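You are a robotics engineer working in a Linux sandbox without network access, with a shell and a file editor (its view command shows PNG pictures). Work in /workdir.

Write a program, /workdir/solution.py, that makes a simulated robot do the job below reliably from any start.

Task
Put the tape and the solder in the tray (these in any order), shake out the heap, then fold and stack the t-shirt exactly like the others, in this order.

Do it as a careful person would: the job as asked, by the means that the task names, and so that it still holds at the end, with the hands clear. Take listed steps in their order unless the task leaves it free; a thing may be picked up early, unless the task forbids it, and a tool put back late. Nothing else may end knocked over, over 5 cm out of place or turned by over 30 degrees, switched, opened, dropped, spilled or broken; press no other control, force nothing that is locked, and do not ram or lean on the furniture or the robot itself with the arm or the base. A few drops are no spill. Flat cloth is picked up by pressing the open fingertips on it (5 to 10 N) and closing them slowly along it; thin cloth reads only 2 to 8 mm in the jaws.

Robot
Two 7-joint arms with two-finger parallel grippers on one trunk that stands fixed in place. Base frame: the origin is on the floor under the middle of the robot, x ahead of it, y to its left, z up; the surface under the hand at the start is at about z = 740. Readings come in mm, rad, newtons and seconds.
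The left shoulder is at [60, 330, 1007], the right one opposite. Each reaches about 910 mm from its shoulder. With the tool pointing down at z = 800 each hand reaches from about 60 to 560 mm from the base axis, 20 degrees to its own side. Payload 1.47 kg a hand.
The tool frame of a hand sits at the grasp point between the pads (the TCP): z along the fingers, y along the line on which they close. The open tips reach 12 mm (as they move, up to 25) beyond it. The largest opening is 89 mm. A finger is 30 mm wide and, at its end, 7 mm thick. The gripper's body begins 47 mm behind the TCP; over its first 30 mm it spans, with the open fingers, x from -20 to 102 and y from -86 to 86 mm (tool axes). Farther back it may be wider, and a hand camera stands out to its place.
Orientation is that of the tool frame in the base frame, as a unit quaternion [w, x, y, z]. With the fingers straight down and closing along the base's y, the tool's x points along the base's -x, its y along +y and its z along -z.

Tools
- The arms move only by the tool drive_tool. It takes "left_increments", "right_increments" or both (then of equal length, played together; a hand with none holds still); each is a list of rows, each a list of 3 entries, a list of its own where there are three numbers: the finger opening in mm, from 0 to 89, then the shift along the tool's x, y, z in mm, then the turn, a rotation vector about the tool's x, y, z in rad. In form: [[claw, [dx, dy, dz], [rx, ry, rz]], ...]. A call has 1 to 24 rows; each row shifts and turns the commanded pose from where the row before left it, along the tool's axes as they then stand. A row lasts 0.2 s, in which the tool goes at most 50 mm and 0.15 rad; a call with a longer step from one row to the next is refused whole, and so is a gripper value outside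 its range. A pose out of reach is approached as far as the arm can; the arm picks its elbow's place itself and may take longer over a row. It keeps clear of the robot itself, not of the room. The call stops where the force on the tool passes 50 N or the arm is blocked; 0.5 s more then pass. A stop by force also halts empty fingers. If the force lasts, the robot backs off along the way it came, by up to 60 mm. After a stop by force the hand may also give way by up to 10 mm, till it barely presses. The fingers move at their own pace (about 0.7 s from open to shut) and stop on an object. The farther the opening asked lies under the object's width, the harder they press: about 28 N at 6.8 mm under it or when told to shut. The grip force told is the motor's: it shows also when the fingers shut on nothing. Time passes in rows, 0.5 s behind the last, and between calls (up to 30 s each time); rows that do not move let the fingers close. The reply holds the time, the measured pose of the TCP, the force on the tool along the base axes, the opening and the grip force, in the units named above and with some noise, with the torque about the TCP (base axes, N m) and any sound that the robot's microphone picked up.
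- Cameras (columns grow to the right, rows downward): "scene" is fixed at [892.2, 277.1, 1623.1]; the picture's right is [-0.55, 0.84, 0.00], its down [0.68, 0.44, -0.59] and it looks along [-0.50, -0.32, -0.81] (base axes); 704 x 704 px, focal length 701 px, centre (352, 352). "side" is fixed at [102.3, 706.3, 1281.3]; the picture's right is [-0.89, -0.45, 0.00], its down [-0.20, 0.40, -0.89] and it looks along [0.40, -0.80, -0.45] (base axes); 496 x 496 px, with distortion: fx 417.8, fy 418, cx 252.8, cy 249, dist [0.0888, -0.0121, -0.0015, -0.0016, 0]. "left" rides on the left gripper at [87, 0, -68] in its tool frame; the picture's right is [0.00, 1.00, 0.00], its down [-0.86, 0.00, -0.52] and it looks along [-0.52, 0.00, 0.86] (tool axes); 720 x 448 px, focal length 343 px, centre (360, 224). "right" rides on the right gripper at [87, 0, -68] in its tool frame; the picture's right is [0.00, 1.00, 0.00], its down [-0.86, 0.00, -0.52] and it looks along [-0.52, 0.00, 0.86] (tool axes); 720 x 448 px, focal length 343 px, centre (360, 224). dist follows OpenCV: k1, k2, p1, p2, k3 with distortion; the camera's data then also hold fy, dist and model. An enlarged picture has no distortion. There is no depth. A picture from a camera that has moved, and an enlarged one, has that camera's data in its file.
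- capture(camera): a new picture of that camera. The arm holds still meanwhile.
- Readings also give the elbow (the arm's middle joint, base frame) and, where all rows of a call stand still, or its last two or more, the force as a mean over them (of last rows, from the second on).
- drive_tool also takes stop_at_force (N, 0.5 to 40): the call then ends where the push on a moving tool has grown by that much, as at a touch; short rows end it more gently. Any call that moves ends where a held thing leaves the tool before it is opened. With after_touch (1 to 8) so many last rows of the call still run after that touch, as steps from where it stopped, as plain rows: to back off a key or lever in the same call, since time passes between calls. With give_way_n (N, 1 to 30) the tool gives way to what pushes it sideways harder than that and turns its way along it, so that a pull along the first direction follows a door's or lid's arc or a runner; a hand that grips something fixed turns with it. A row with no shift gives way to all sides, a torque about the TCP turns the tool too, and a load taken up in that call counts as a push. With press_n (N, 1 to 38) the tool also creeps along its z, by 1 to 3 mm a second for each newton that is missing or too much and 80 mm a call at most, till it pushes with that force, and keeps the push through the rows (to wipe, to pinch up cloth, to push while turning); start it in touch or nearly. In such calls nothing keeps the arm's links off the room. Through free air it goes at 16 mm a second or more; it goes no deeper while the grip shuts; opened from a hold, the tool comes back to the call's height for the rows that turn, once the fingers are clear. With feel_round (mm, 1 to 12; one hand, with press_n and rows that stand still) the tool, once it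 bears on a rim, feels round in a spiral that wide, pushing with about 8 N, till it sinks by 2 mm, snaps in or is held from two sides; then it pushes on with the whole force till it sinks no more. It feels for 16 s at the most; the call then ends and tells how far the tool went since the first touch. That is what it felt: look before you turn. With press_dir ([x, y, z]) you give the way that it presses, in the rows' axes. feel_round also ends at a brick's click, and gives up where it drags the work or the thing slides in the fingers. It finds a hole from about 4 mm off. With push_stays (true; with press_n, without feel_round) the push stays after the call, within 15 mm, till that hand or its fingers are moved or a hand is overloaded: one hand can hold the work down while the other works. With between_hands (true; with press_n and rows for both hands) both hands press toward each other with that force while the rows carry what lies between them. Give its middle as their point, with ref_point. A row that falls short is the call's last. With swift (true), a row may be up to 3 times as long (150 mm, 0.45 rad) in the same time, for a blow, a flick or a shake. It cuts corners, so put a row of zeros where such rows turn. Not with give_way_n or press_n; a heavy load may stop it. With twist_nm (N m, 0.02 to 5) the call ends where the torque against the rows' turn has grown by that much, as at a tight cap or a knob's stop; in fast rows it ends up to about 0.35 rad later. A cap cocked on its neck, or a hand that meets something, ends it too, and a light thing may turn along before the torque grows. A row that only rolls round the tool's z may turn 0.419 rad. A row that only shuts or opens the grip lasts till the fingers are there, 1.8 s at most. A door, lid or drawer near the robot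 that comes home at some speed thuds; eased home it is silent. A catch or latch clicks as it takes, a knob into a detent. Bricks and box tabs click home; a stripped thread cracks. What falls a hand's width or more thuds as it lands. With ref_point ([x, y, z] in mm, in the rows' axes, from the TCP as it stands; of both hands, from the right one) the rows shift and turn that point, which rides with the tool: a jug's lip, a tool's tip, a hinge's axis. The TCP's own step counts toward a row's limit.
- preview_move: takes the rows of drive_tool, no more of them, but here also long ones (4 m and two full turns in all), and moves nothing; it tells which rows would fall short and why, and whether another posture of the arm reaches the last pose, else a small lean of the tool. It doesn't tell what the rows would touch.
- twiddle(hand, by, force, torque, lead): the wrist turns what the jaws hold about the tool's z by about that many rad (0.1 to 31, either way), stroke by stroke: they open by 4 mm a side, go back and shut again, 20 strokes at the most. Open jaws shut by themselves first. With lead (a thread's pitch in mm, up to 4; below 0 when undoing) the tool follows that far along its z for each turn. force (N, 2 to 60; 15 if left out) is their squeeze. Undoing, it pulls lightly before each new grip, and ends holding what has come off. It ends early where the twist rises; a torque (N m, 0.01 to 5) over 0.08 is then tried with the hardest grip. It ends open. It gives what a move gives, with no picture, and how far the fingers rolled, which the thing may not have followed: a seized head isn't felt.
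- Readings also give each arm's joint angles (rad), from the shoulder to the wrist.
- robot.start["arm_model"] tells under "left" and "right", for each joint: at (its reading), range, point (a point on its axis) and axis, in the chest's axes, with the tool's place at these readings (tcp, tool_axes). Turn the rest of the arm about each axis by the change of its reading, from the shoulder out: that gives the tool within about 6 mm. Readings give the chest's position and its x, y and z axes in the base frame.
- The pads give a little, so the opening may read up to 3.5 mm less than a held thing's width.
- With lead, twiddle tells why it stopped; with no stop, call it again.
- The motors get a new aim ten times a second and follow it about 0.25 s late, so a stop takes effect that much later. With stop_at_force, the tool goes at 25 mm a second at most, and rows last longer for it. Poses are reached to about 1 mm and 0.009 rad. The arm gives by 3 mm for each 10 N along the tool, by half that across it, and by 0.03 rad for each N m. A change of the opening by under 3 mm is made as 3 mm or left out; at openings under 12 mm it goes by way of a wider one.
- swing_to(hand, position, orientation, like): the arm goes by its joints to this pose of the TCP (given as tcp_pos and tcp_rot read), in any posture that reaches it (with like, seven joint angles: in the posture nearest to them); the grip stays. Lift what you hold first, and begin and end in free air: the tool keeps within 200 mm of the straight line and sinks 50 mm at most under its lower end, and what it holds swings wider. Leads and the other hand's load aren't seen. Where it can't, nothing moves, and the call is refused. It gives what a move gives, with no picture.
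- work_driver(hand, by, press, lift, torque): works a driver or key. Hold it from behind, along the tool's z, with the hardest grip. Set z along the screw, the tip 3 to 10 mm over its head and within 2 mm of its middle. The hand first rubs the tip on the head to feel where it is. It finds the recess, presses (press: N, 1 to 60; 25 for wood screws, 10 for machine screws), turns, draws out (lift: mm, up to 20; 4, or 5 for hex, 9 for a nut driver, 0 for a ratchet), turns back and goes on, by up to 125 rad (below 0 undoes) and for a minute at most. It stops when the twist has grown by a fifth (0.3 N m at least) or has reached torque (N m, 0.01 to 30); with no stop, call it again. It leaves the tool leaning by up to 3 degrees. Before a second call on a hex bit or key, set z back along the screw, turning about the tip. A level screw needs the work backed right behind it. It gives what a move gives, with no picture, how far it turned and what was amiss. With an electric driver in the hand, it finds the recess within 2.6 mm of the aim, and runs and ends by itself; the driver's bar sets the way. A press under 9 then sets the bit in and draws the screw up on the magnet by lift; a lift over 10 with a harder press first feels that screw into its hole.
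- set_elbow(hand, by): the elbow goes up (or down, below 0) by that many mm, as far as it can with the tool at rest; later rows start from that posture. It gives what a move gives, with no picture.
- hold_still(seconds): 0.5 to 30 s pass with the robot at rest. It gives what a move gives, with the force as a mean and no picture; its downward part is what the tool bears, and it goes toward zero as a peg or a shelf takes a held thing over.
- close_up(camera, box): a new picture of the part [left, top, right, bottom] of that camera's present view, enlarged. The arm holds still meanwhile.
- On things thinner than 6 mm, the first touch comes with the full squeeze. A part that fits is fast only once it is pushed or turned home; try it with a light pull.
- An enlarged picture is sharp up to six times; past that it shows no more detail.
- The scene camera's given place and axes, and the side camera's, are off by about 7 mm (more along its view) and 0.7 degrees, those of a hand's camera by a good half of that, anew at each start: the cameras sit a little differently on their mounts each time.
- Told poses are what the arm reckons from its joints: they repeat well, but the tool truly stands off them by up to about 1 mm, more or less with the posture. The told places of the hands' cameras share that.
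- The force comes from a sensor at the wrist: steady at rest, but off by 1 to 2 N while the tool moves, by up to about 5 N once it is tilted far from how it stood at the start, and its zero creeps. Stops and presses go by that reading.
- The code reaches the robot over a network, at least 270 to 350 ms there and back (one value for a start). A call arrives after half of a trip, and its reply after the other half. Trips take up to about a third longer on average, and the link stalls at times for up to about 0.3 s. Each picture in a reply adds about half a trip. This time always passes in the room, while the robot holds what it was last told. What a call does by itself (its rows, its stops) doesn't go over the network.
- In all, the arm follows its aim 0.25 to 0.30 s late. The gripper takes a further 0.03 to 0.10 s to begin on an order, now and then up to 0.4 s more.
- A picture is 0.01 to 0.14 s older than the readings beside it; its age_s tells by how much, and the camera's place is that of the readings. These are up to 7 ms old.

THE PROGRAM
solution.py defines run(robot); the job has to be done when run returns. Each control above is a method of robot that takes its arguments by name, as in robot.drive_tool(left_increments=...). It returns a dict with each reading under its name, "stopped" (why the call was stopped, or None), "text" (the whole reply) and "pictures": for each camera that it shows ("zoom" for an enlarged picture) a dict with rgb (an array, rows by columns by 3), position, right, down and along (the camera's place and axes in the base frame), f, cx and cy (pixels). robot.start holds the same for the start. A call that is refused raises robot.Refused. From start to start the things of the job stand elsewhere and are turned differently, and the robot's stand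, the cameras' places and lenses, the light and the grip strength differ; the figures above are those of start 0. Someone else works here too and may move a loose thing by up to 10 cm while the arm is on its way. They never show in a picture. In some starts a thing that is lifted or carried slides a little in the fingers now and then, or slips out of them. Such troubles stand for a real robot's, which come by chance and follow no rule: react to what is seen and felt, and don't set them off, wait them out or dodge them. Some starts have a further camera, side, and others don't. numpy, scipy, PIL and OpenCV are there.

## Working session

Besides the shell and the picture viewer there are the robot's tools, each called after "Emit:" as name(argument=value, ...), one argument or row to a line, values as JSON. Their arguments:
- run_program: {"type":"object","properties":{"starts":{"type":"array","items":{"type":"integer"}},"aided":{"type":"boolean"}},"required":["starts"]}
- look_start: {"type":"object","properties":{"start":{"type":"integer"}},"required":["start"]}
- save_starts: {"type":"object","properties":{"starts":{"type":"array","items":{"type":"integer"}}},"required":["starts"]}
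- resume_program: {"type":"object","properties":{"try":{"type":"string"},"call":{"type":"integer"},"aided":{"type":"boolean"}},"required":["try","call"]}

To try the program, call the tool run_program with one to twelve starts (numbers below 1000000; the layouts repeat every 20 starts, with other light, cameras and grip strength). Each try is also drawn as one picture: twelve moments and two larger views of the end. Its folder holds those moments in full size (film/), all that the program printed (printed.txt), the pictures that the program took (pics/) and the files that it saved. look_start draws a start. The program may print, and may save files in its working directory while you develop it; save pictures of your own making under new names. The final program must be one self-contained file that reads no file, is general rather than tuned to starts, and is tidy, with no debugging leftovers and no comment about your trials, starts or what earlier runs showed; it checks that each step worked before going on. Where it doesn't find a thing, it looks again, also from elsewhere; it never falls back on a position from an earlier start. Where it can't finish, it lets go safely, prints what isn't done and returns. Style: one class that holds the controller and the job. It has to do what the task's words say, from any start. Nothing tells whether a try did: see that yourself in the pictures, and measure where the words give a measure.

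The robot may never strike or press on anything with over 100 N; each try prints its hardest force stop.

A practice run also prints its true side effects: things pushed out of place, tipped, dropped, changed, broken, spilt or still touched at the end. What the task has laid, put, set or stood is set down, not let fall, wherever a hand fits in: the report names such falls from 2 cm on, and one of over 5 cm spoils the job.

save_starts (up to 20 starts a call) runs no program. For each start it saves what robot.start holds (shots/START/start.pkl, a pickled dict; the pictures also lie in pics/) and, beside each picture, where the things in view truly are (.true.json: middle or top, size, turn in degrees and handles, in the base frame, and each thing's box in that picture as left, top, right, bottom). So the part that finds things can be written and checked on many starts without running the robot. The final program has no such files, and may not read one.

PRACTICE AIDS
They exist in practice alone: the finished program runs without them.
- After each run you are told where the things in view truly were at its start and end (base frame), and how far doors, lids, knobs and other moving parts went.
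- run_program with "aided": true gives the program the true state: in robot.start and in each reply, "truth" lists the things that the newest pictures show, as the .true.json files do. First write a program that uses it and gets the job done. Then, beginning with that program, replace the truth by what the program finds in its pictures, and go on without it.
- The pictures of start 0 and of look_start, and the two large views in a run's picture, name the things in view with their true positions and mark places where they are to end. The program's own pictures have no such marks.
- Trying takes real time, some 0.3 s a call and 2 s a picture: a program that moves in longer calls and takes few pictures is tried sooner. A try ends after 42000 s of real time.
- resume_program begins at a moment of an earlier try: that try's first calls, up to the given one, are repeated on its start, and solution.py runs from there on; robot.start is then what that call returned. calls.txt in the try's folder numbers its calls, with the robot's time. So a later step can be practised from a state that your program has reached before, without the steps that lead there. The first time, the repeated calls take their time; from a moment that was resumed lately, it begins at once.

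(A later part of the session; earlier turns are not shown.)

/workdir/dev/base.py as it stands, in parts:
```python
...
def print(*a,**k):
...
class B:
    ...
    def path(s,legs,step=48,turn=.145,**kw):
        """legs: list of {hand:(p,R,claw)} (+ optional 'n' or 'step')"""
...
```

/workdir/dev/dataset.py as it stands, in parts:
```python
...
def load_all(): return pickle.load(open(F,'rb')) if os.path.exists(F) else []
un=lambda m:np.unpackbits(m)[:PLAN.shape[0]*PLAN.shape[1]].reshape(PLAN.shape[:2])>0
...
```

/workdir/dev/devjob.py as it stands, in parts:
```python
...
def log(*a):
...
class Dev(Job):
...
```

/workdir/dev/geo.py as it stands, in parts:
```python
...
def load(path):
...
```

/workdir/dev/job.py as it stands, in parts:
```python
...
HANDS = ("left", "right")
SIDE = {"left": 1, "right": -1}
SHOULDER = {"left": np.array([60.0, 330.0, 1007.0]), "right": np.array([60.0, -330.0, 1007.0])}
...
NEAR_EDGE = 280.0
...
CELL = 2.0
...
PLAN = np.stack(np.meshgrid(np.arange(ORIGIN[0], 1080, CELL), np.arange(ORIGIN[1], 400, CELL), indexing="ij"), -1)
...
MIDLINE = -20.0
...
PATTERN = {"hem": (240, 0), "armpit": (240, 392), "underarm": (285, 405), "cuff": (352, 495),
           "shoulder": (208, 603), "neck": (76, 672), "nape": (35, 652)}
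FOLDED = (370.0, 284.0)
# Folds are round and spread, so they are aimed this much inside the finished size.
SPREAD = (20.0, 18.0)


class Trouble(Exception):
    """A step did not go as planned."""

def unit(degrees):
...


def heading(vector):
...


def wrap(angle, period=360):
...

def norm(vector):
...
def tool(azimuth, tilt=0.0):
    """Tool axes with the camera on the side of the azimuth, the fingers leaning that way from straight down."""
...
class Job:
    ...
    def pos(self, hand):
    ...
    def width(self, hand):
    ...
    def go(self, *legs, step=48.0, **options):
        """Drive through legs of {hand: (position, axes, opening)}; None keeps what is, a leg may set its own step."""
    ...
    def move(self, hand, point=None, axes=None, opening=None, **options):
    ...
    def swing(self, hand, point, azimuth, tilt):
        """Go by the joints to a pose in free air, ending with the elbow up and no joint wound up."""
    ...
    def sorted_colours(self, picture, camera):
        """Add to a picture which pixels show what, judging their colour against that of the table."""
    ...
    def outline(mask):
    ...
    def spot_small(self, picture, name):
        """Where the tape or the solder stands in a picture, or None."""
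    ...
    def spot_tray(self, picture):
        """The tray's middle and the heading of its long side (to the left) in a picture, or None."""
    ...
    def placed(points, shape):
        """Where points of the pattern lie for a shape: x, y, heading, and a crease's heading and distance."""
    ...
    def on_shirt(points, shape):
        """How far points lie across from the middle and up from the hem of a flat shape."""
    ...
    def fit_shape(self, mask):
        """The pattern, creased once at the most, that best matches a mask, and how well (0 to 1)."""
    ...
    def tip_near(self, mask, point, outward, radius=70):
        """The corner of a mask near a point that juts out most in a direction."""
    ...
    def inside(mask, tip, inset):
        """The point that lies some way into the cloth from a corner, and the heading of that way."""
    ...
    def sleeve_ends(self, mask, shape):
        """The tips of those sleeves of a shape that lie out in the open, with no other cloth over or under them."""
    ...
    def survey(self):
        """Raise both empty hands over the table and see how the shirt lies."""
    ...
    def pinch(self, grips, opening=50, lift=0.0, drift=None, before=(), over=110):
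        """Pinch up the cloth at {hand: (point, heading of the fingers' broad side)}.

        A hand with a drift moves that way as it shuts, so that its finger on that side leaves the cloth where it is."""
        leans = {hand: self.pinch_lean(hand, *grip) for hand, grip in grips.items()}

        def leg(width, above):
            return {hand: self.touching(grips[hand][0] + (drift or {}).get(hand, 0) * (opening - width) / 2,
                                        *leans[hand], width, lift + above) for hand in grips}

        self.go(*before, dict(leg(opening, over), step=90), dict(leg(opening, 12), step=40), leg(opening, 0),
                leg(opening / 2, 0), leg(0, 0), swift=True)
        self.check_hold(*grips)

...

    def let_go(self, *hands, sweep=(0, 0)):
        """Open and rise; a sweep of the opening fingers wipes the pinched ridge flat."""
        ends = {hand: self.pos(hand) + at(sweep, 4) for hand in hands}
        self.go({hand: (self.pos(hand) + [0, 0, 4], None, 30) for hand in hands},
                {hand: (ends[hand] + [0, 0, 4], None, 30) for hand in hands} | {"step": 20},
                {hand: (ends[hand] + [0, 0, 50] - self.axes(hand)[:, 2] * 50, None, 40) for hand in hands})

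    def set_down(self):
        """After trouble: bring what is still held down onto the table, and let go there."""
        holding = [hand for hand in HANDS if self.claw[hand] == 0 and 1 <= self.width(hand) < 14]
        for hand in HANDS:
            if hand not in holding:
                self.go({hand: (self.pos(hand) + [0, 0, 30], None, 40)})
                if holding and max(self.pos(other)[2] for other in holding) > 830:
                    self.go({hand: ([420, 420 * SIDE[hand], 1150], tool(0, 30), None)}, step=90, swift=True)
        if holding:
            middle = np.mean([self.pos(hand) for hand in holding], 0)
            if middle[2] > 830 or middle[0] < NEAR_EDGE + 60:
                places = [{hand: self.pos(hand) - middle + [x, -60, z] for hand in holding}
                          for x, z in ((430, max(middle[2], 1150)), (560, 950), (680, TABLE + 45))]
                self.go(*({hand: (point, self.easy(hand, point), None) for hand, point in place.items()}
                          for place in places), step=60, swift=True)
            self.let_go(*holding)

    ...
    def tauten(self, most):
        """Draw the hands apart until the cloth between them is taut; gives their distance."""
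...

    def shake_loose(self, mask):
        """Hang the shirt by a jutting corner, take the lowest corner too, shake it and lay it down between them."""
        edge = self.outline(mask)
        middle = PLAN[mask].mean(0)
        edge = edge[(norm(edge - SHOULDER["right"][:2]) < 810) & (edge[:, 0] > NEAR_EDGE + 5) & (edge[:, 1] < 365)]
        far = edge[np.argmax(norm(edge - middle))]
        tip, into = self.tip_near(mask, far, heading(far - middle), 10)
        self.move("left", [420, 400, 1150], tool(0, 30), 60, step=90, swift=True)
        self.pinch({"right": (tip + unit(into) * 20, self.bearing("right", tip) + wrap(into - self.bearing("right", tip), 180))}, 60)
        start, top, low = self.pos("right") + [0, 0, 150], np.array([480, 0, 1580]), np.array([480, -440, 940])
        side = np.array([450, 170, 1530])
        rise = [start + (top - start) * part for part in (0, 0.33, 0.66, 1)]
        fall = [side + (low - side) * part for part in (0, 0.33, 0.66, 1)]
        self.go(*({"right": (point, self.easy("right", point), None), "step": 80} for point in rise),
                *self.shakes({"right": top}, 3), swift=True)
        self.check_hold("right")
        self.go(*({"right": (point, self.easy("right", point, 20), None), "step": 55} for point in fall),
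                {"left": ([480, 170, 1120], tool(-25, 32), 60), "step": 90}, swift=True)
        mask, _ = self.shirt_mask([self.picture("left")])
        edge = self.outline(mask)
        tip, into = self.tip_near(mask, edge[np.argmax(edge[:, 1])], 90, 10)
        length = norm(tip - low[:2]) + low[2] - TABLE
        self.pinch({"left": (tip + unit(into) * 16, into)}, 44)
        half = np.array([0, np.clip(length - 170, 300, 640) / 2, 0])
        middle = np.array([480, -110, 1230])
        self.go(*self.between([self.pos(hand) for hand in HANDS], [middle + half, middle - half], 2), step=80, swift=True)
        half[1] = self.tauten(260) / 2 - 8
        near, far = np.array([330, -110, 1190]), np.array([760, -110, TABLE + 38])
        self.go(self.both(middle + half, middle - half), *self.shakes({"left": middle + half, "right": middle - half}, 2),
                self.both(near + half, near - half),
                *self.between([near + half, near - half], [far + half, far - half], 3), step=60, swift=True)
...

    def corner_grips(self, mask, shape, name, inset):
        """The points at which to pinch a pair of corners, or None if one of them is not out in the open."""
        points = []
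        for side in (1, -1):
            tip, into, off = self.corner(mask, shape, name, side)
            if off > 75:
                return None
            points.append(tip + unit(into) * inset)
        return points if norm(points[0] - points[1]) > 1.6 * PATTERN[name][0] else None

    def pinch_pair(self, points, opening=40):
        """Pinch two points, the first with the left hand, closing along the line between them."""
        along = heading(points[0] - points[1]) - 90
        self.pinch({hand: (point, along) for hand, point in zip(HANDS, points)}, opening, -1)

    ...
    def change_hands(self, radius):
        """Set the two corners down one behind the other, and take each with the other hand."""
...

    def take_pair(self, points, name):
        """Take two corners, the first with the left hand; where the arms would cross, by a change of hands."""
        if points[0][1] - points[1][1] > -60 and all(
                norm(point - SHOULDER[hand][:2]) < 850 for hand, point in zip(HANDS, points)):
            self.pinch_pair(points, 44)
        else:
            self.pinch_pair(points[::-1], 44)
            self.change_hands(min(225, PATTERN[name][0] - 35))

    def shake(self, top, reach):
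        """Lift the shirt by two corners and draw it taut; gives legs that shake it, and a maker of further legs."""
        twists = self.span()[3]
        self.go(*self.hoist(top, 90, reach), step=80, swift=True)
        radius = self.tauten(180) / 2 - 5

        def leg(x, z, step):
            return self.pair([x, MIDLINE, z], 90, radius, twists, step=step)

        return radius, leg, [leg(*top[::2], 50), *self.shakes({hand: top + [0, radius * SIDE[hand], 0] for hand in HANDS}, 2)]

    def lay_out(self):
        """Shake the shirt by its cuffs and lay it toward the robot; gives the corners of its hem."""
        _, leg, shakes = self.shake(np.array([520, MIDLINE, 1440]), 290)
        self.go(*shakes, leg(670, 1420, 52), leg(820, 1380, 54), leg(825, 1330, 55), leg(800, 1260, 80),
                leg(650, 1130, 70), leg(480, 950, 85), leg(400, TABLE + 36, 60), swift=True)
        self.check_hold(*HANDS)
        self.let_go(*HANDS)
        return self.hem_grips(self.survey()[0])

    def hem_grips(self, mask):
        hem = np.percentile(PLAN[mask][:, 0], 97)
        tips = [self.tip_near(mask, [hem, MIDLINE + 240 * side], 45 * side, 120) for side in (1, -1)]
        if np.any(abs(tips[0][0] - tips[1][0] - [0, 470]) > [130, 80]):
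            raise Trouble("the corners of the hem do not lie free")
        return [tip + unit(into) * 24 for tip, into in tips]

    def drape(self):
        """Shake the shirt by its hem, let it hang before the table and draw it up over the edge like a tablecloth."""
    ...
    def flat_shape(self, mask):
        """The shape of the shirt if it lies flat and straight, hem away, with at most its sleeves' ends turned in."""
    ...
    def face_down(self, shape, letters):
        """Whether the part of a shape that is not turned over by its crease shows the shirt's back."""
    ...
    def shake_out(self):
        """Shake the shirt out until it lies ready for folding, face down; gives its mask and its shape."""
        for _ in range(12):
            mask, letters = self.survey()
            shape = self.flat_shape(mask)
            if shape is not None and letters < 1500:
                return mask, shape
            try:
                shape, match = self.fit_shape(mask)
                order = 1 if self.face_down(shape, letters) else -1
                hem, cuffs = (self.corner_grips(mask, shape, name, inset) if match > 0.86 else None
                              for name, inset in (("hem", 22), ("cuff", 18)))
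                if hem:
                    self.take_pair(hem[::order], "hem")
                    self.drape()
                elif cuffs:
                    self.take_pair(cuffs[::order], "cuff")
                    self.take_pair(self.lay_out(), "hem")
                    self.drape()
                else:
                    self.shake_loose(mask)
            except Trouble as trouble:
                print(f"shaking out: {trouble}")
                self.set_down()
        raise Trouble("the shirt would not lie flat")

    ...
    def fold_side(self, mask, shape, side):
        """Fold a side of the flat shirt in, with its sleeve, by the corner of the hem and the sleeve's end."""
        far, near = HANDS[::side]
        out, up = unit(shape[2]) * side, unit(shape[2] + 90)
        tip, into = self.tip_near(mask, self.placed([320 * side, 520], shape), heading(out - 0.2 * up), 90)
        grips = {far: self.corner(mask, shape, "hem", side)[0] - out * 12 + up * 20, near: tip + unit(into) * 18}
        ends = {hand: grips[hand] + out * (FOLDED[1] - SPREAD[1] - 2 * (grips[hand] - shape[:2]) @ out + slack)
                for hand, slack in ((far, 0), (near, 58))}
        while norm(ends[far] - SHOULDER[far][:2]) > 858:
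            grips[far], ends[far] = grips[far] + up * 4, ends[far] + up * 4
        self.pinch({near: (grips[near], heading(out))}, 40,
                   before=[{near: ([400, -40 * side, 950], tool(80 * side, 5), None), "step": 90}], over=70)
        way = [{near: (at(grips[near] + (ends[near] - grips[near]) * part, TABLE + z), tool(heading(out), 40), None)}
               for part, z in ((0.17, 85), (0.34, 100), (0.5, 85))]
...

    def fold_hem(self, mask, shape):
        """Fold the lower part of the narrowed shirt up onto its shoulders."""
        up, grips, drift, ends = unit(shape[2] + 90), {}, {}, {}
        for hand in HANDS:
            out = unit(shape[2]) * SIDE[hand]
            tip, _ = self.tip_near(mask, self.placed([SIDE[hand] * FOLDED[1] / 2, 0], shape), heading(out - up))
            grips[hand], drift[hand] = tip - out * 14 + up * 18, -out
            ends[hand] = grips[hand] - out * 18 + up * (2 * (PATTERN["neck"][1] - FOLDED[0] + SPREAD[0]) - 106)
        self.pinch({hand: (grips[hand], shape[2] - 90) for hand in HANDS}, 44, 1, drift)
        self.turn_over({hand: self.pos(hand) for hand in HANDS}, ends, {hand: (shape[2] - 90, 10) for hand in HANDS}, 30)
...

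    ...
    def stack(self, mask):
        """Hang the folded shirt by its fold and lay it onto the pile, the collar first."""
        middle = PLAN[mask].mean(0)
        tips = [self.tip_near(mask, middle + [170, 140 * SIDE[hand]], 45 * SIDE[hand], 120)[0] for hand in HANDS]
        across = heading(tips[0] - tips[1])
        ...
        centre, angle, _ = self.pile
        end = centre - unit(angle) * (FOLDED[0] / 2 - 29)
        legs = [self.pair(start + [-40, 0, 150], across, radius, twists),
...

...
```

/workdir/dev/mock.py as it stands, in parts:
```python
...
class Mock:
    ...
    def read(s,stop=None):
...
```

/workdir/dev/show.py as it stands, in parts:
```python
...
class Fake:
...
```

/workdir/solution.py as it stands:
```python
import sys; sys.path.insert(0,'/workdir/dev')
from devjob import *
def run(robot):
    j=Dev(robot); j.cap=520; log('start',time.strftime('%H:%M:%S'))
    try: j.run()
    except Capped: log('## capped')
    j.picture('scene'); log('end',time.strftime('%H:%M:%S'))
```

```bash
cd /workdir; python3 dev/policy.py b | grep -v draw_out
```

```text
0 lay_out 30s2 10 177 0.96 L 6412 D [(3, 7), (2, 67)] 622
2 lay_out 30s2 14 153 0.93 L 3916 U [] 
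4 lay_out 30s2 16 199 0.95 L 64 U [(3, 17), (2, 113)] 649
6 lay_out 30s2 18 203 0.95 L 64 U [(3, 47), (2, 112)] 620
8 lay_out 30s2 20 197 0.94 L 44 U [(3, 27), (2, 78)] 627
10 lay_out 30s2 25 207 0.93 L 52 U [(3, 92), (2, 33)] 670
12 lay_out 30s2 27 197 0.94 L 0 U [(3, 115), (2, 24)] 640
14 lay_out 30s2 29 206 0.94 L 52 U [(3, 27), (2, 66)] 638
16 lay_out 30s5 4 208 0.92 L 0 U [(2, 79)] 
18 lay_out 30s5 6 181 0.95 L 0 U [(3, 24), (2, 24)] 676
20 lay_out 30s5 8 211 0.93 L 0 U [(3, 75), (2, 25)] 621
22 lay_out 30s5 10 199 0.94 L 12 U [(3, 22)] 
24 lay_out 30s5 12 208 0.94 L 0 U [(3, 9)] 
26 lay_out 30s5 16 203 0.93 L 8 U [(3, 70), (2, 23)] 644
28 lay_out 30s5 18 197 0.94 L 0 U [(2, 34)] 
30 lay_out 30s5 20 201 0.95 L 0 U [(3, 73), (2, 15)] 644
32 lay_out 31s5 4 243 0.97 L 0 U [(3, 4), (2, 31)] 678
33 drape 31s5 5 315 1.00 L 20 D [(3, 30)] 
34 drape 31s5 6 307 1.00 L 32 D [(3, 39), (2, 61)] 588
35 drape 31s5 7 304 1.00 L 72 D [(3, 34), (2, 66)] 600
36 drape 31s5 8 308 1.00 L 20 D [(3, 38), (2, 63)] 590
37 lay_out 31s8 7 240 0.96 L 0 U [(3, 13), (2, 15)] 714
38 drape 31s8 8 313 1.00 L 264 D [(3, 33), (2, 54)] 596
39 drape 31s8 9 315 1.00 L 272 D [(3, 41), (2, 54)] 596
40 drape 31s8 10 312 1.00 L 196 D [(3, 40), (2, 54)] 590
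41 drape 31s8 11 311 1.00 L 136 D [(3, 55), (2, 52)] 580
42 lay_out 31s9 4 282 0.96 L 0 D [(3, 11), (2, 15)] 702
43 set_down 31s9 5 282 0.96 L 0 D [(3, 9), (2, 15)] 700
44 drape 31s9 6 317 1.00 L 80 D [(3, 44), (2, 45)] 614
45 drape 31s9 7 318 1.00 L 100 D [(3, 61), (2, 42)] 604
46 drape 31s9 8 307 1.00 L 180 D [(3, 52), (2, 28)] 596
47 set_down 31s9 9 308 1.00 L 168 D [(3, 52), (2, 28)] 596
48 drape 31s9 10 310 1.00 L 360 D [(2, 25)] 
49 lay_out 32s10 4 260 0.96 L 0 D [(3, 25), (2, 18)] 686
50 drape 32s10 5 315 1.00 L 0 D [(2, 43)] 
51 drape 32s12 4 240 0.92 L 0 D [(3, 19), (2, 26)] 605
52 drape 32s12 5 189 0.94 L 0 U [(3, 14)] 
53 drape 32s12 6 292 0.92 L 0 D [(3, 59), (2, 9)] 616
54 drape 32s12 7 254 0.90 L 0 D [(3, 35)] 
55 drape 32s12 8 192 0.90 L 0 D [(3, 30)] 
56 drape 32s12 9 274 0.95 L 0 D [(3, 34)] 
57 drape 32s12 10 322 1.00 L 5352 U [(2, 25), (3, 65)] 591
58 lay_out 32s15 6 243 0.93 L 0 U [(3, 1)] 
59 drape 32s15 7 319 1.00 L 0 D [] 
60 drape 32s4 14 297 0.93 L 5480 U [(2, 60), (3, 46)] 507
61 drape 32s6 6 248 0.88 L 0 D [(2, 26)] 
62 drape 32s6 9 260 0.90 L 0 D [(3, 44)] 
63 drape 32s7 4 231 0.88 L 0 D [(2, 37)] 
64 drape 32s7 5 175 0.88 L 0 U [(3, 22)] 
65 drape 32s7 6 290 0.91 L 0 D [(3, 58), (2, 11)] 616
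66 drape 32s7 7 256 0.92 L 0 D [(3, 11)] 
67 drape 32s7 8 168 0.88 L 0 D [] 
68 drape 32s7 9 267 0.93 L 0 D [(2, 57)] 
69 drape 32s7 10 315 1.00 L 5728 U [(2, 21)] 
```

View /workdir/view/b.png

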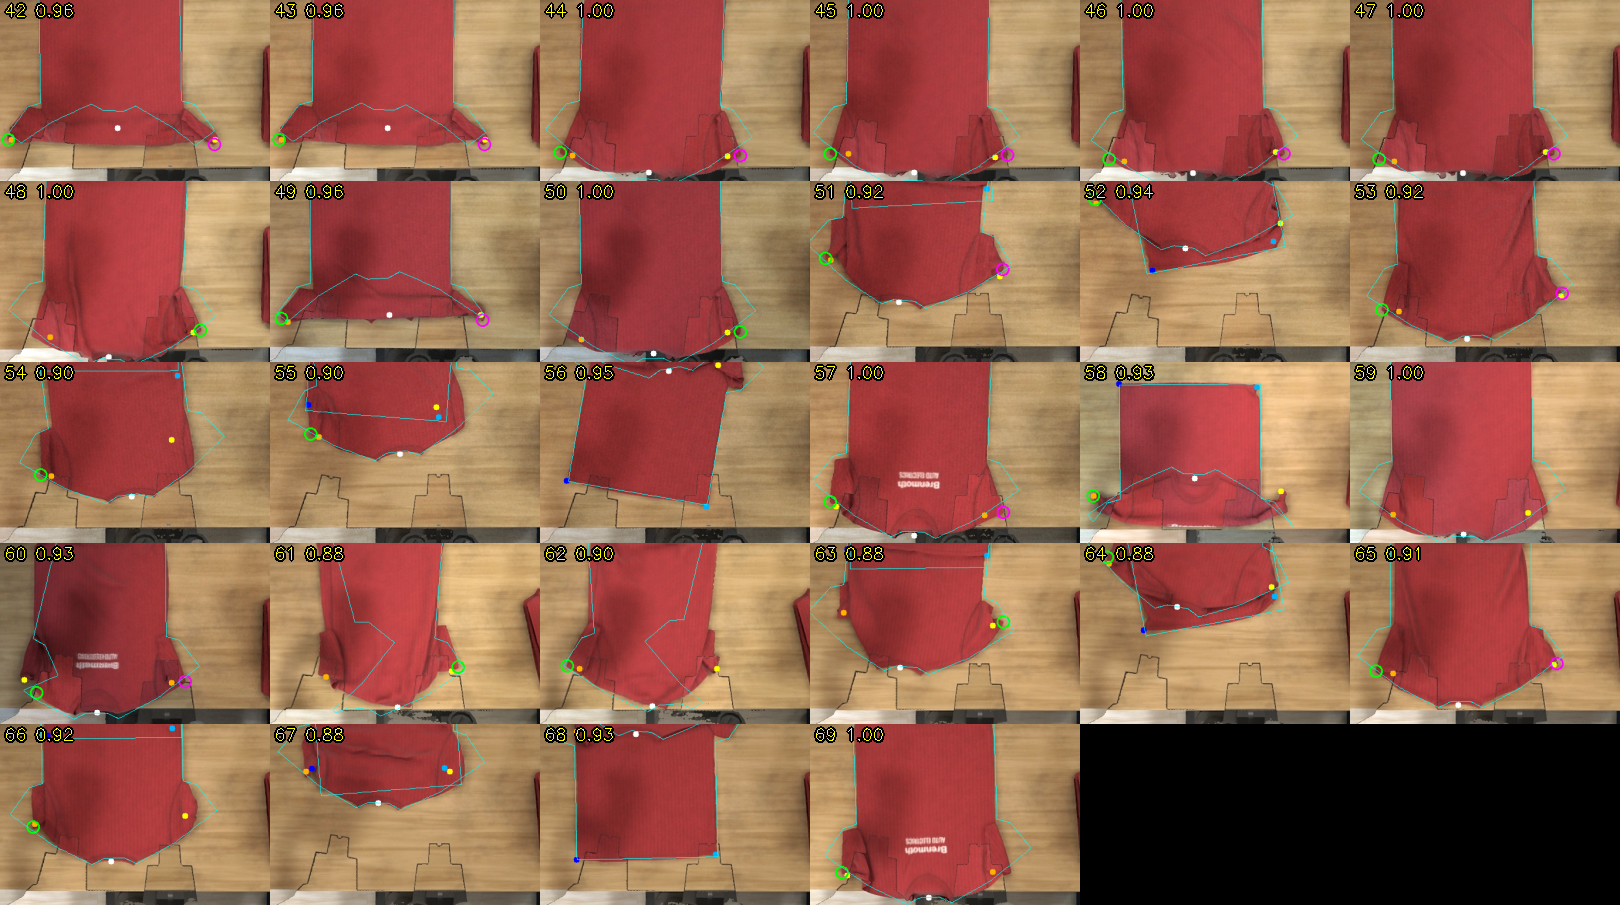

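```bash
cd /workdir; python3 - <<'E'
s=open('dev/job.py').read()
def rep(a,b,n=1):
    global s
    assert s.count(a)==n,(a,s.count(a))
    s=s.replace(a,b)
def between(a,b,new):
    global s
    i=s.index(a); k=s.index(b,i); s=s[:i]+new+s[k:]
rep('''SPREAD = (20.0, 18.0)
''','''SPREAD = (20.0, 18.0)
# The least opening at which shut fingers hold cloth, and the farthest from its shoulder that a hand can pinch.
THINNEST = 0.6
REACH = 858.0
''')
between('''        self.go(*before, dict(leg(opening, over), step=90)''','''    def let_go(''','''        approach = [*before, dict(leg(opening, over), step=90)]
        if len(grips) == 2:
            self.go(*approach, swift=True)
            for hand in HANDS:
                if abs(self.now[hand + "_joint angles"][0]) > 1.9:
                    self.move(hand, leg(opening, 260)[hand][0])
                    self.swing(hand, self.pos(hand), *leans[hand])
            approach = approach[-1:]
        for deeper in (0, 2):
            self.go(*approach, dict(leg(opening, 12), step=40), *(leg(opening * part, -deeper) for part in (1, 0.5, 0)),
                    swift=True)
            grips = {hand: grip for hand, grip in grips.items() if self.width(hand) < THINNEST}
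            if not grips:
                return
            approach = [leg(0, 25)] + [leg(opening, 25)] * 3
        self.check_hold(*grips)

    def check_hold(self, *hands):
        for hand in hands:
            if self.width(hand) < THINNEST:
                raise Trouble(f"the {hand} hand holds no cloth")

    @staticmethod
    def in_reach(hand, point):
        """A point on the table, brought straight toward the robot if the hand cannot pinch that far out."""
        ahead = np.sqrt(max(REACH ** 2 - (point[1] - SHOULDER[hand][1]) ** 2, 0))
        return np.array([min(point[0], SHOULDER[hand][0] + ahead), point[1]])

''')
rep('and 1 <= self.width(hand) < 14]','and THINNEST <= self.width(hand) < 14]')
between('''    def shake_loose(self, mask):''','''        start, top, low =''','''    def loose_corners(self, mask, sleeves):
        """Corners to hang the shirt by, the best first: free sleeves, then what juts out of a heap or lies nearest."""
        tips, edge, shoulder = self.tips(mask), self.outline(mask), SHOULDER["right"][:2]
        heaped = mask.sum() * CELL ** 2 < 100000
        tips = tips[np.argsort(-norm(tips - PLAN[mask].mean(0)) if heaped else tips[:, 0])]
        corners = []
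        for tip in [*sorted(sleeves, key=lambda sleeve: sleeve[0]), *tips]:
            if (norm(tip - shoulder) < 810 and tip[0] > NEAR_EDGE + 5 and tip[1] < 365
                    and all(norm(tip - other) > 60 for other in corners)):
                corners.append(tip)
        edge = edge[edge[:, 0] > NEAR_EDGE + 20]
        return corners + [edge[np.argmin(norm(edge - shoulder))]] * 2

    def shake_loose(self, mask, tip):
        """Hang the shirt by a corner, take its lowest corner too, shake it and lay it down between them."""
        point, into = self.inside(mask, tip, 20)
        bearing = self.bearing("right", point)
        self.move("left", [420, 400, 1150], tool(0, 30), 60, step=90, swift=True)
        self.pinch({"right": (point, bearing + wrap(into - bearing, 180))}, 60)
''')
rep('''        tip, into = self.tip_near(mask, edge[np.argmax(edge[:, 1])], 90, 10)
''','''        tip = edge[np.argmax(edge[:, 1])]
''')
rep('''self.pinch({"left": (tip + unit(into) * 16, into)}, 44)''','''self.pinch({"left": self.inside(mask, tip, 16)}, 44)''')
between('''    def corner_grips(''','''    def pinch_pair(''','')
between('''    def take_pair(''','''    def shake(self''','''    def take_sleeves(self, points):
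        """Take both sleeves, the first with the left hand; where the arms would cross, by a change of hands."""
        if points[0][1] - points[1][1] > -60 and all(
                norm(point - SHOULDER[hand][:2]) < REACH for hand, point in zip(HANDS, points)):
            self.pinch_pair(points, 44)
        else:
            self.pinch_pair(points[::-1], 44)
            self.change_hands(225)

''')
rep('self.tauten(180) / 2 - 5','self.tauten(240) / 2 - 5')
rep('np.array([520, MIDLINE, 1440]), 290)','np.array([520, MIDLINE, 1440]), 260)')
rep('''abs(tips[0][0] - tips[1][0] - [0, 470])''','''abs(tips[0] - tips[1] - [0, 470])''')
rep('''        return [tip + unit(into) * 24 for tip, into in tips]''','''        return [self.in_reach(hand, self.inside(mask, tip, 24)[0]) for hand, tip in zip(HANDS, tips)]''')
between('''        for _ in range(12):
            mask, letters''','''        raise Trouble("the shirt would not lie flat")''','''        troubled, misses = False, 0
        for _ in range(24):
            mask, letters = self.survey()
            shape = self.flat_shape(mask)
            if shape is not None and letters < 1500:
                return mask, shape
            shape, match = self.fit_shape(mask) if shape is None else (shape, 1)
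            sleeves = self.sleeve_ends(mask, shape) if match > 0.75 else []
            try:
                if match > 0.86 and len(sleeves) == 2 and norm(sleeves[0] - sleeves[1]) > 560 and not troubled:
                    order = 1 if self.face_down(shape, letters) else -1
                    self.take_sleeves([self.inside(mask, tip, 20)[0] for tip in sleeves[::order]])
                    self.pinch_pair(self.lay_out(), 44)
                    self.drape()
                    misses = 0
                else:
                    misses += 1
                    self.shake_loose(mask, self.loose_corners(mask, sleeves)[misses % 2 if misses > 2 else 0])
                troubled = False
            except Trouble as trouble:
                print(f"shaking out: {trouble}")
                troubled = True
                self.set_down()
''')
between('''        tip, into = self.tip_near(mask, self.placed([320''','''        self.pinch({near:''','''        sleeve = self.tip_near(mask, self.placed([320 * side, 520], shape), heading(out - 0.2 * up), 90)
        corner = self.tip_near(mask, self.placed([PATTERN["hem"][0] * side, 0], shape), heading(out - up))
        grips = {far: corner - out * 12 + up * 20, near: self.inside(mask, sleeve, 18)[0]}
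        ends = {hand: grips[hand] + out * (FOLDED[1] - SPREAD[1] - 2 * (grips[hand] - shape[:2]) @ out + slack)
                for hand, slack in ((far, 0), (near, 58))}
        nearer = self.in_reach(far, ends[far]) - ends[far]
        grips[far], ends[far] = grips[far] + nearer, ends[far] + nearer
''')
between('''            tip, _ = self.tip_near(mask, self.placed([SIDE[hand] * FOLDED''','''        self.pinch({hand: (grips[hand], shape[2] - 90)''','''            tip = self.tip_near(mask, self.placed([SIDE[hand] * FOLDED[1] / 2, 0], shape), heading(out - up))
            grips[hand], drift[hand] = self.in_reach(hand, tip - out * 14 + up * 18), -out
            ends[hand] = grips[hand] - out * 18 + up * 2 * (crease - self.on_shirt(grips[hand], shape)[1])
''')
rep('''        up, grips, drift, ends = unit(shape[2] + 90), {}, {}, {}
''','''        up, grips, drift, ends = unit(shape[2] + 90), {}, {}, {}
        crease = PATTERN["neck"][1] - FOLDED[0] - SPREAD[0]
''')
rep('''45 * SIDE[hand], 120)[0] for hand in HANDS]''','''45 * SIDE[hand], 120) for hand in HANDS]''')
rep('(FOLDED[0] / 2 - 29)','(FOLDED[0] / 2 - 45)')
open('dev/job.py','w').write(s)
E
grep -n "tip_near\|SPREAD\|FOLDED" dev/job.py; python3 - <<'E'
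import numpy as np
# earlier folds: where the mirror line lay, up from the hem
for hem,g,e in ((902.6,868,330),(902.6,886,348),(914.4,886,348),(914.4,894,356)): print(hem-(g+e)/2)
E
```

```text
30:FOLDED = (370.0, 284.0)
32:SPREAD = (20.0, 18.0)
440:    def tip_near(self, mask, point, outward, radius=70):
723:        tips = [self.tip_near(mask, [hem, MIDLINE + 240 * side], 45 * side, 120) for side in (1, -1)]
813:        sleeve = self.tip_near(mask, self.placed([320 * side, 520], shape), heading(out - 0.2 * up), 90)
814:        corner = self.tip_near(mask, self.placed([PATTERN["hem"][0] * side, 0], shape), heading(out - up))
816:        ends = {hand: grips[hand] + out * (FOLDED[1] - SPREAD[1] - 2 * (grips[hand] - shape[:2]) @ out + slack)
836:        crease = PATTERN["neck"][1] - FOLDED[0] - SPREAD[0]
839:            tip = self.tip_near(mask, self.placed([SIDE[hand] * FOLDED[1] / 2, 0], shape), heading(out - up))
856:            least, _, most = self.side_edge(mask, shape, side) - FOLDED[1] / 2
861:        if mask.sum() * CELL ** 2 > 1.1 * np.prod(FOLDED):
894:            depth = FOLDED[int(abs(wrap(inward - angle, 180)) > 45)] / 2
913:        tips = [self.tip_near(mask, middle + [170, 140 * SIDE[hand]], 45 * SIDE[hand], 120) for hand in HANDS]
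920:        end = centre - unit(angle) * (FOLDED[0] / 2 - 45)
303.6
285.6
297.4
289.4
```

```bash
cd /workdir; python3 - <<'E'
s=open('dev/job.py').read()
def rep(a,b,n=1):
    global s
    assert s.count(a)==n,(a,s.count(a))
    s=s.replace(a,b)
rep('''# Folds are round and spread, so they are aimed this much inside the finished size.
SPREAD = (20.0, 18.0)
''','''# Folds are round and take up cloth: these mirror lines, across from the middle and up from the hem, give that size.
CREASES = (133.0, 294.0)
''')
rep('''out * (FOLDED[1] - SPREAD[1] - 2 * (grips[hand] - shape[:2]) @ out + slack)''','''out * (2 * (CREASES[0] - (grips[hand] - shape[:2]) @ out) + slack)''')
rep('''        crease = PATTERN["neck"][1] - FOLDED[0] - SPREAD[0]
''','')
rep('(crease - self.on_shirt','(CREASES[1] - self.on_shirt')
open('dev/job.py','w').write(s)
E
cat dev/mock.py; cat /tmp/m/t.py; python3 -m pyflakes dev/job.py 2>&1 | head
```

```text
"""offline stand-in: integrates rows, checks reach, renders a given plan picture"""
import sys; sys.path.insert(0,'/workdir/dev')
from devjob import *
import arms
class Mock:
    class Refused(Exception): pass
    def __init__(s,scenes=()):
        s.P={'left':np.array([440,130,1290.]),'right':np.array([440,-230,1290.])}; s.R={h:tool(0,30) for h in HANDS}; s.w={h:60 for h in HANDS}; s.clock=0
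        s.q={h:arms.up(h,s.P[h],s.R[h]) for h in HANDS}; s.scenes=list(scenes); s.start=s.read(); s.worst=0
    def read(s,stop=None):
        r={'clock':s.clock,'stopped':stop,'text':''}
        for h in HANDS:
            x,y,z,w=Rotation.from_matrix(s.R[h]).as_quat()
            r.update({h+'_tcp_pos':s.P[h].tolist(),h+'_tcp_rot':[w,x,y,z],h+'_width':max(s.w[h],5),h+'_wrist_force':[0,0,0],h+'_joint angles':s.q[h].tolist(),h+'_finger_force':0})
        return r
    def drive_tool(s,swift=False,stop_at_force=None,**a):
        n=0; Q={h:[s.q[h]] for h in HANDS}
        for h in HANDS:
            rows=a.get(h+'_increments') or []; assert len(rows)<=24
            if stop_at_force and len(a)>1: rows=rows[:len(rows)//2]
            bad=[]
            for c,d,r in rows:
                assert 0<=c<=89 and norm(d)<=(150 if swift else 50) and norm(r)<=(.45 if swift else .15)
                s.P[h]=s.P[h]+s.R[h]@d; s.R[h]=s.R[h]@Rotation.from_rotvec(r).as_matrix(); s.w[h]=c
                s.q[h],e=arms.ARM[h].ik(s.P[h],s.R[h],s.q[h]); Q[h].append(s.q[h])
                if Job.stretch(h,s.P[h],s.R[h])>640: bad.append((I(s.P[h]),I(Job.stretch(h,s.P[h],s.R[h]))))
            if bad: say('REACH',h,bad)
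            n=max(n,len(rows))
        g=min((arms.gap(*(Q[h][min(k,len(Q[h])-1)] for h in HANDS)),k) for k in range(n+1)); log('      gap',g,'q6min',[round(min(q[5] for q in Q[h]),1) for h in HANDS].__repr__().replace('np.float64',''))
        s.clock+=.85+.2*n
        return s.read('force changed' if stop_at_force and len(a)>1 else None)
    def hold_still(s,seconds): s.clock+=seconds; return s.read()
    def swing_to(s,hand,position,orientation,like):
        w,x,y,z=orientation; s.P[hand]=np.array(position); s.R[hand]=Rotation.from_quat([x,y,z,w]).as_matrix(); s.q[hand]=arms.ARM[hand].ik(s.P[hand],s.R[hand],np.array(like),200)[0]; return s.read()
    def capture(s,camera):
        R=s.R[camera]; p=dict(position=s.P[camera]+R@[87,0,-68],right=R@[0,1,0],down=R@[-.857,0,-.515],along=R@[-.515,0,.857],f=343,cx=360,cy=224)
        u,v=np.meshgrid(np.arange(720)+.5,np.arange(448)+.5); d=p['along']+p['right']*((u-360)/343)[...,None]+p['down']*((v-224)/343)[...,None]
        Q=(p['position']+d*((744-p['position'][2])/d[...,2])[...,None])[...,:2]; ij=((Q-ORIGIN)/CELL).astype(np.float32)
        im=np.zeros(PLAN.shape[:2]+(3,),np.uint8); im[PLAN[...,0]>280]=(165,135,95); im[s.scene]=(150,55,55)
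        p['rgb']=cv2.remap(im,ij[...,1],ij[...,0],cv2.INTER_LINEAR); s.clock+=.4
        return {'pictures':{camera:p},'stopped':None,'text':''}
    def show(s,j,shape): s.scene=j.layers(np.array(shape,float),ORIGIN,CELL,PLAN.shape[:2])>0
import sys; sys.path.insert(0,'/workdir/dev')
from mock import *
open('log.txt','w')
A=pickle.load(open('/workdir/dev/allmasks.pkl','rb'))
un=lambda m:np.unpackbits(m)[:PLAN.shape[0]*PLAN.shape[1]].reshape(PLAN.shape[:2])>0
j=Job(Mock())
print([(d[2:],k) for d,k,m,L in A if j.flat_shape(un(m)) is not None])
m=un([m for d,k,m,L in A if (d,k)==('031_start8',5)][0])
for side in (1,-1):
    r=Mock(); j=Dev(r); log('====',side)
    r.set_elbow=lambda **a:r.read(); r.scene=m
    m2,_=j.survey(); sh=j.flat_shape(m2); j.fold_side(m2,sh,side); j.survey()
python3.13: No module named pyflakes
```

```bash
cd /workdir; sed -i "s/    def show(s,j,shape)/    def set_elbow(s,**a): return s.read()\n    def show(s,j,shape)/" dev/mock.py; cat > /tmp/m/t.py <<'E'
import sys; sys.path.insert(0,'/workdir/dev')
from dataset import load_all,un
from mock import *
open('log.txt','w')
D=load_all()
class Done(Exception): pass
def one(d,after):
    r=Mock(); j=Dev(r); log('====',d['run'],d['k']); r.scene=un(d['mask']); n=[0]; L=un(d['white']).sum()*4
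    def survey():
        n[0]+=1
        if n[0]==2 and after is not None and j.__dict__.get('laid'): r.scene=after
        elif n[0]>=2: raise Done
        m,_=Job.survey(j); return m,L
    j.survey=survey
    lay=j.lay_out
    def lay_out(): j.laid=1; return lay()
    j.lay_out=lay_out
    try: j.shake_out()
    except Done: pass
laid=un([d for d in D if d['last']=='lay_out' and d['run']=='032_start10'][0]['mask'])
S=[d for d in D if d['last']=='shake_loose' and un(d['mask']).sum()*4>90000]
for d in [D[0]]+S[:58:3]:
    print(d['run'],d['k']); one(d,laid)
m=un([d for d in D if (d['run'],d['k'])==('032_start15',7)][0]['mask'])
r=Mock(); j=Dev(r); r.scene=m; m2,_=j.survey(); sh=j.flat_shape(m2)
for side in (1,-1): j.fold_side(m2,sh,side); j.survey()
r.scene=un([d for d in D if (d['run'],d['k'])==('032_start15',9)][0]['mask']); j.fold_hem(j.survey()[0],sh)
r.scene=un([d for d in D if (d['run'],d['k'])==('032_start15',10)][0]['mask']); m=j.survey()[0]; j.pile=(np.array([481,-364.]),0,np.array([357,282])); j.stack(m)
E
cd /tmp/m && time python3 t.py 2>&1 | tail -40 | cut -c1-250; grep -o "gap ([^)]*)" log.txt | sort -t'(' -k2 -n | head -3;  grep "====\|pinch {" log.txt | cut -c1-150 | head -90
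```

```text
030_start2 1
030_start2 3
030_start2 9
030_start2 34
030_start2 40
030_start2 46
030_start2 52
030_start5 26
030_start5 32
030_start5 38
REACH left [([778, 257, 877], 641)]
030_start5 44
031_start8 6
032_start12 3
032_start2 3
REACH left [([756, 199, 874], 643)]
032_start2 9
032_start2 15
REACH left [([773, 243, 875], 641)]
032_start4 7
032_start4 13
032_start6 5
032_start6 13
REACH left [([773, 258, 876], 641)]
032_start7 12
gap ((127, 6, 4)
gap ((141, 4, 3)
gap ((141, 4, 3)
==== 030_start2 1
   pinch {'right': ([536, -206], -11, [-10, 0])} (60,)
   pinch {'left': ([721, -136], -99, [-80, 45])} (44,)
==== 030_start2 3
   pinch {'right': ([420, -227], -26, [-24, 0])} (60,)
   pinch {'left': ([781, 79], -74, [-69, 25])} (44,)
==== 030_start2 9
   pinch {'left': ([775, 257], -43, [-41, 5]), 'right': ([329, -217], -43, [-42, 0])} (44,)
   pinch {'left': ([320, -8], 90, [88, 0]), 'right': ([778, -12], 90, [74, 35])} (50,)
   pinch {'left': ([885, 205], -2, [-4, 35]), 'right': ([871, -237], -2, [-3, 30])} (44,)
==== 030_start2 34
   pinch {'right': ([495, 29], -20, [-20, 0])} (60,)
   pinch {'left': ([802, 248], -104, [54, 20])} (44,)
==== 030_start2 40
   pinch {'right': ([437, -58], -29, [-29, 0])} (60,)
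   pinch {'left': ([776, 247], -70, [-72, 10])} (44,)
==== 030_start2 46
   pinch {'right': ([427, -78], -22, [-20, 0])} (60,)
   pinch {'left': ([752, 256], -81, [-81, 0])} (44,)
==== 030_start2 52
   pinch {'right': ([592, -466], 37, [36, 0])} (60,)
   pinch {'left': ([760, 258], -82, [-81, 0])} (44,)
==== 030_start5 26
   pinch {'right': ([646, -479], 60, [61, 0])} (60,)
   pinch {'left': ([792, 264], -88, [-75, 25])} (44,)
==== 030_start5 32
   pinch {'right': ([442, -88], -23, [-23, 0])} (60,)
   pinch {'left': ([790, 250], -119, [54, 15])} (44,)
==== 030_start5 38
   pinch {'right': ([431, -62], -30, [-29, 0])} (60,)
   pinch {'left': ([778, 252], -81, [-81, 15])} (44,)
==== 030_start5 44
   pinch {'right': ([428, -76], -24, [-25, 0])} (60,)
   pinch {'left': ([780, 258], -83, [-81, 20])} (44,)
==== 031_start8 6
   pinch {'left': ([431, 102], 29, [28, 0]), 'right': ([759, -486], 29, [27, 5])} (44,)
   pinch {'left': ([885, 205], -2, [-4, 35]), 'right': ([871, -237], -2, [-3, 30])} (44,)
==== 032_start12 3
   pinch {'left': ([740, 146], 5, [5, 0]), 'right': ([787, -444], 5, [6, 10])} (44,)
   pinch {'left': ([885, 205], -2, [-4, 35]), 'right': ([871, -237], -2, [-3, 30])} (44,)
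==== 032_start2 3
   pinch {'right': ([442, -392], 36, [36, 0])} (60,)
   pinch {'left': ([756, 199], -111, [-111, 0])} (44,)
==== 032_start2 9
   pinch {'right': ([461, 68], -17, [0, 30])} (60,)
   pinch {'left': ([795, 252], -101, [59, 20])} (44,)
==== 032_start2 15
   pinch {'right': ([394, 12], -11, [-9, 0])} (60,)
   pinch {'left': ([774, 244], -122, [53, 5])} (44,)
==== 032_start4 7
   pinch {'right': ([588, 230], -38, [-8, 30])} (60,)
   pinch {'left': ([755, 242], -95, [-97, 0])} (44,)
==== 032_start4 13
   pinch {'right': ([529, 244], -29, [-19, 30])} (60,)
   pinch {'left': ([688, 260], -97, [-96, 0])} (44,)
==== 032_start6 5
   pinch {'right': ([431, -345], 16, [18, 0])} (60,)
   pinch {'left': ([783, 252], -117, [64, 15])} (44,)
==== 032_start6 13
   pinch {'right': ([416, 40], -13, [-14, 0])} (60,)
   pinch {'left': ([774, 260], -103, [69, 10])} (44,)
==== 032_start7 12
   pinch {'left': ([377, -40], 42, [41, 0]), 'right': ([782, -489], 42, [43, 15])} (44,)
   pinch {'left': ([778, 12], -90, [-74, 35]), 'right': ([320, 8], -90, [-88, 0])} (50,)
   pinch {'left': ([885, 205], -2, [-4, 35]), 'right': ([871, -237], -2, [-3, 30])} (44,)
   pinch {'right': ([358, 240], 91, [92, 35])} (40,)
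   pinch {'left': ([860, 204], 1, [1, 30])} (40,)
   pinch {'left': ([363, -294], -89, [-89, 35])} (40,)
   pinch {'right': ([878, -238], 1, [1, 35])} (40,)
   pinch {'left': ([882, 84], 1, [-2, 50]), 'right': ([888, -106], 1, [0, 50])} (44,)
   pinch {'left': ([540, 87], 275, [-87, 0]), 'right': ([558, -139], 275, [-84, 0])} (60,)
real	0m25.069s
user	0m25.235s
sys	0m0.509s
```

```bash
cd /workdir; cat > /tmp/a.py <<'E'
import sys,json; sys.path.insert(0,'/workdir/dev')
from show import *
import collections
# solder/tape/tray spotting over all right-hand pictures of the stow phases, against the start's truth
res=collections.Counter()
for d in sorted(glob.glob('runs/03[012]_*')):
    st=d.split('start')[1]; T={t['name']:t for t in json.load(open(f'shots/{st}/pics/000_scene.true.json'))['things'] if 'centre' in t}
    j=Job(Fake()); out=[]
    for f in sorted(glob.glob(d+'/pics/0[0-5]*_right.png'))[1:14]:
        p=j.sorted_colours(load(f),'right'); s=j.spot_small(p,'solder'); t=j.spot_tray(p)
        e=lambda v,n:'-' if v is None else str(int(norm(v-np.array(T[n]['centre'][:2]))))
        out.append('%s:%s/%s'%(int(p['position'][2]),e(s,'solder'),e(None if t is None else t[0],'tray')))
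    print(d[5:],' '.join(out))
E
python3 /tmp/a.py
```

```text
030_start0 1218:1/7 1218:2/8 997:-/- 896:-/- 1218:2/8 1218:2/8 999:-/- 898:-/- 1219:2/8 1220:3/8 1217:2/8 1217:2/8 998:-/-
030_start2 1217:5/4 1217:5/4 997:-/- 898:-/- 1216:5/3 1217:5/4 1218:5/4 1218:5/4 996:-/- 897:8/- 1219:538/4 1219:538/4 1314:-/-
030_start5 1217:3/7 1217:3/7 997:-/- 897:-/- 1216:4/7 1216:3/7 1218:3/7 1218:4/7 997:-/- 896:4/- 1217:68/7 1217:67/7 997:-/-
030_start9 1217:5/3 1217:4/3 997:-/- 897:-/- 1219:4/4 1219:4/4 1217:4/4 1217:4/4 998:-/- 897:3/- 1215:522/4 1215:521/3 1313:-/-
031_start0 1218:2/8 1218:2/8 997:-/- 897:-/- 1218:2/8 1218:2/8 997:-/- 897:-/- 1217:2/8 1217:2/8 1217:2/8 1217:2/8 997:-/-
031_start4 1217:6/4 1217:6/4 997:-/- 898:-/- 1217:7/80 1217:7/80 996:-/- 897:-/- 1217:5/80 1217:4/80 1218:4/80 1218:4/80 998:-/-
031_start5 1217:3/7 1217:3/7 998:-/- 896:-/- 1216:3/7 1216:3/7 1217:3/7 1217:3/7 996:-/- 897:4/- 1218:80/7 1218:81/7 995:-/-
031_start7 1217:1/5 1217:1/5 996:-/- 897:-/- 1218:1/4 1217:2/4 1218:1/5 1218:1/5 996:-/- 896:3/- 1217:525/5 1217:525/5 1314:-/-
031_start8 1217:4/5 1217:5/5 998:-/- 897:-/- 1218:5/5 1218:5/5 1217:4/5 1217:4/5 998:-/- 898:5/- 1216:562/6 1216:561/6 1313:-/-
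031_start9 1217:4/3 1217:4/4 997:-/- 898:-/- 1217:5/4 1217:5/4 1217:4/4 1217:4/4 996:-/- 897:3/- 1218:524/4 1218:524/3 1313:-/-
032_start1 1217:8/5 1216:7/5 996:-/- 897:-/- 1218:7/5 1218:6/5 1218:6/5 1219:7/5 997:-/- 897:2/- 1218:446/5 1218:446/5 995:454/-
032_start10 1217:7/6 1217:6/6 999:-/- 897:-/- 1218:6/6 1218:6/6 1217:6/6 1217:6/6 997:-/- 896:2/- 1217:413/7 1217:413/7 998:421/-
032_start12 1217:7/6 1217:6/6 999:-/- 897:-/- 1217:7/6 1217:7/6 1218:7/6 1218:7/6 999:-/- 896:4/- 1219:477/7 1219:477/7 1313:-/-
032_start15 1217:4/6 1217:4/6 998:-/- 896:-/- 1217:4/6 1217:3/6 1217:3/6 1217:4/6 996:-/- 896:1/- 1217:551/6 1217:550/7 1314:-/-
032_start2 1218:5/3 1218:5/3 995:-/- 897:-/- 1218:5/4 1218:5/4 1217:5/4 1217:5/3 997:-/- 897:6/- 1217:396/4 1217:396/3 998:407/-
032_start4 1216:4/5 1216:4/5 998:-/- 897:-/- 1218:8/4 1218:8/4 1217:5/5 1217:5/5 1000:-/- 897:2/- 1218:516/5 1218:516/5 1314:-/-
032_start6 1217:5/5 1217:6/5 998:-/- 896:-/- 1216:7/5 1216:7/5 1218:8/5 1218:8/5 997:-/- 896:4/- 1218:64/5 1218:64/5 996:-/-
032_start7 1217:1/4 1217:1/4 998:-/- 896:-/- 1217:1/4 1217:1/4 1216:1/5 1217:1/5 998:-/- 897:3/- 1217:464/4 1217:464/4 1313:-/-
```

```bash
cd /workdir; cat > /tmp/a.py <<'E'
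import sys,json; sys.path.insert(0,'/workdir/dev')
from show import *
for d in sorted(glob.glob('runs/032_*')):
    j=Job(Fake()); out=[]
    for f in sorted(glob.glob(d+'/pics/*_left.png'))[1:]:
        p=load(f)
        if p['position'][2]>1200: continue
        p=j.sorted_colours(p,'left'); t=j.spot_tray(p)
        out.append('%d:%s'%(int(p['position'][2]),'-' if t is None else '%d,%d'%tuple(t[0])))
    print(d[5:],' '.join(out))
E
python3 /tmp/a.py; sed -i 's/j.cap=520/j.cap=700/' solution.py
```

```text
032_start1 
032_start10 1177:403,81 1061:403,78 1061:403,78 1062:403,78 932:- 1061:736,315 950:934,325 1067:935,325 1179:933,324 1066:934,325 950:736,318 1062:735,317 933:- 1061:403,77
032_start12 1177:459,87 1061:457,84 1061:457,84 1061:457,84 933:- 1060:734,317 951:931,324 1064:933,324
032_start15 1177:405,136 1061:403,135 1061:403,136 1062:403,136 932:- 1060:736,315 950:936,323 1066:935,322 1178:934,322 1066:934,322 949:735,315 1061:735,314 932:- 1061:401,134
032_start2 1177:475,85 1061:473,85 1061:474,85 1061:473,85 930:- 1061:738,312 950:933,318 1066:933,318
032_start4 1177:468,100 1060:465,95 1060:465,95 1061:465,95 933:- 1060:736,313 951:931,318 1067:934,319
032_start6 1177:418,145 1061:417,143 1062:417,143 1062:418,143 933:- 1060:731,322 950:931,328 1066:931,329
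032_start7 1177:410,91 1062:406,86 1062:406,86 1061:406,86 932:- 1063:736,311 952:934,316 1069:936,318
```

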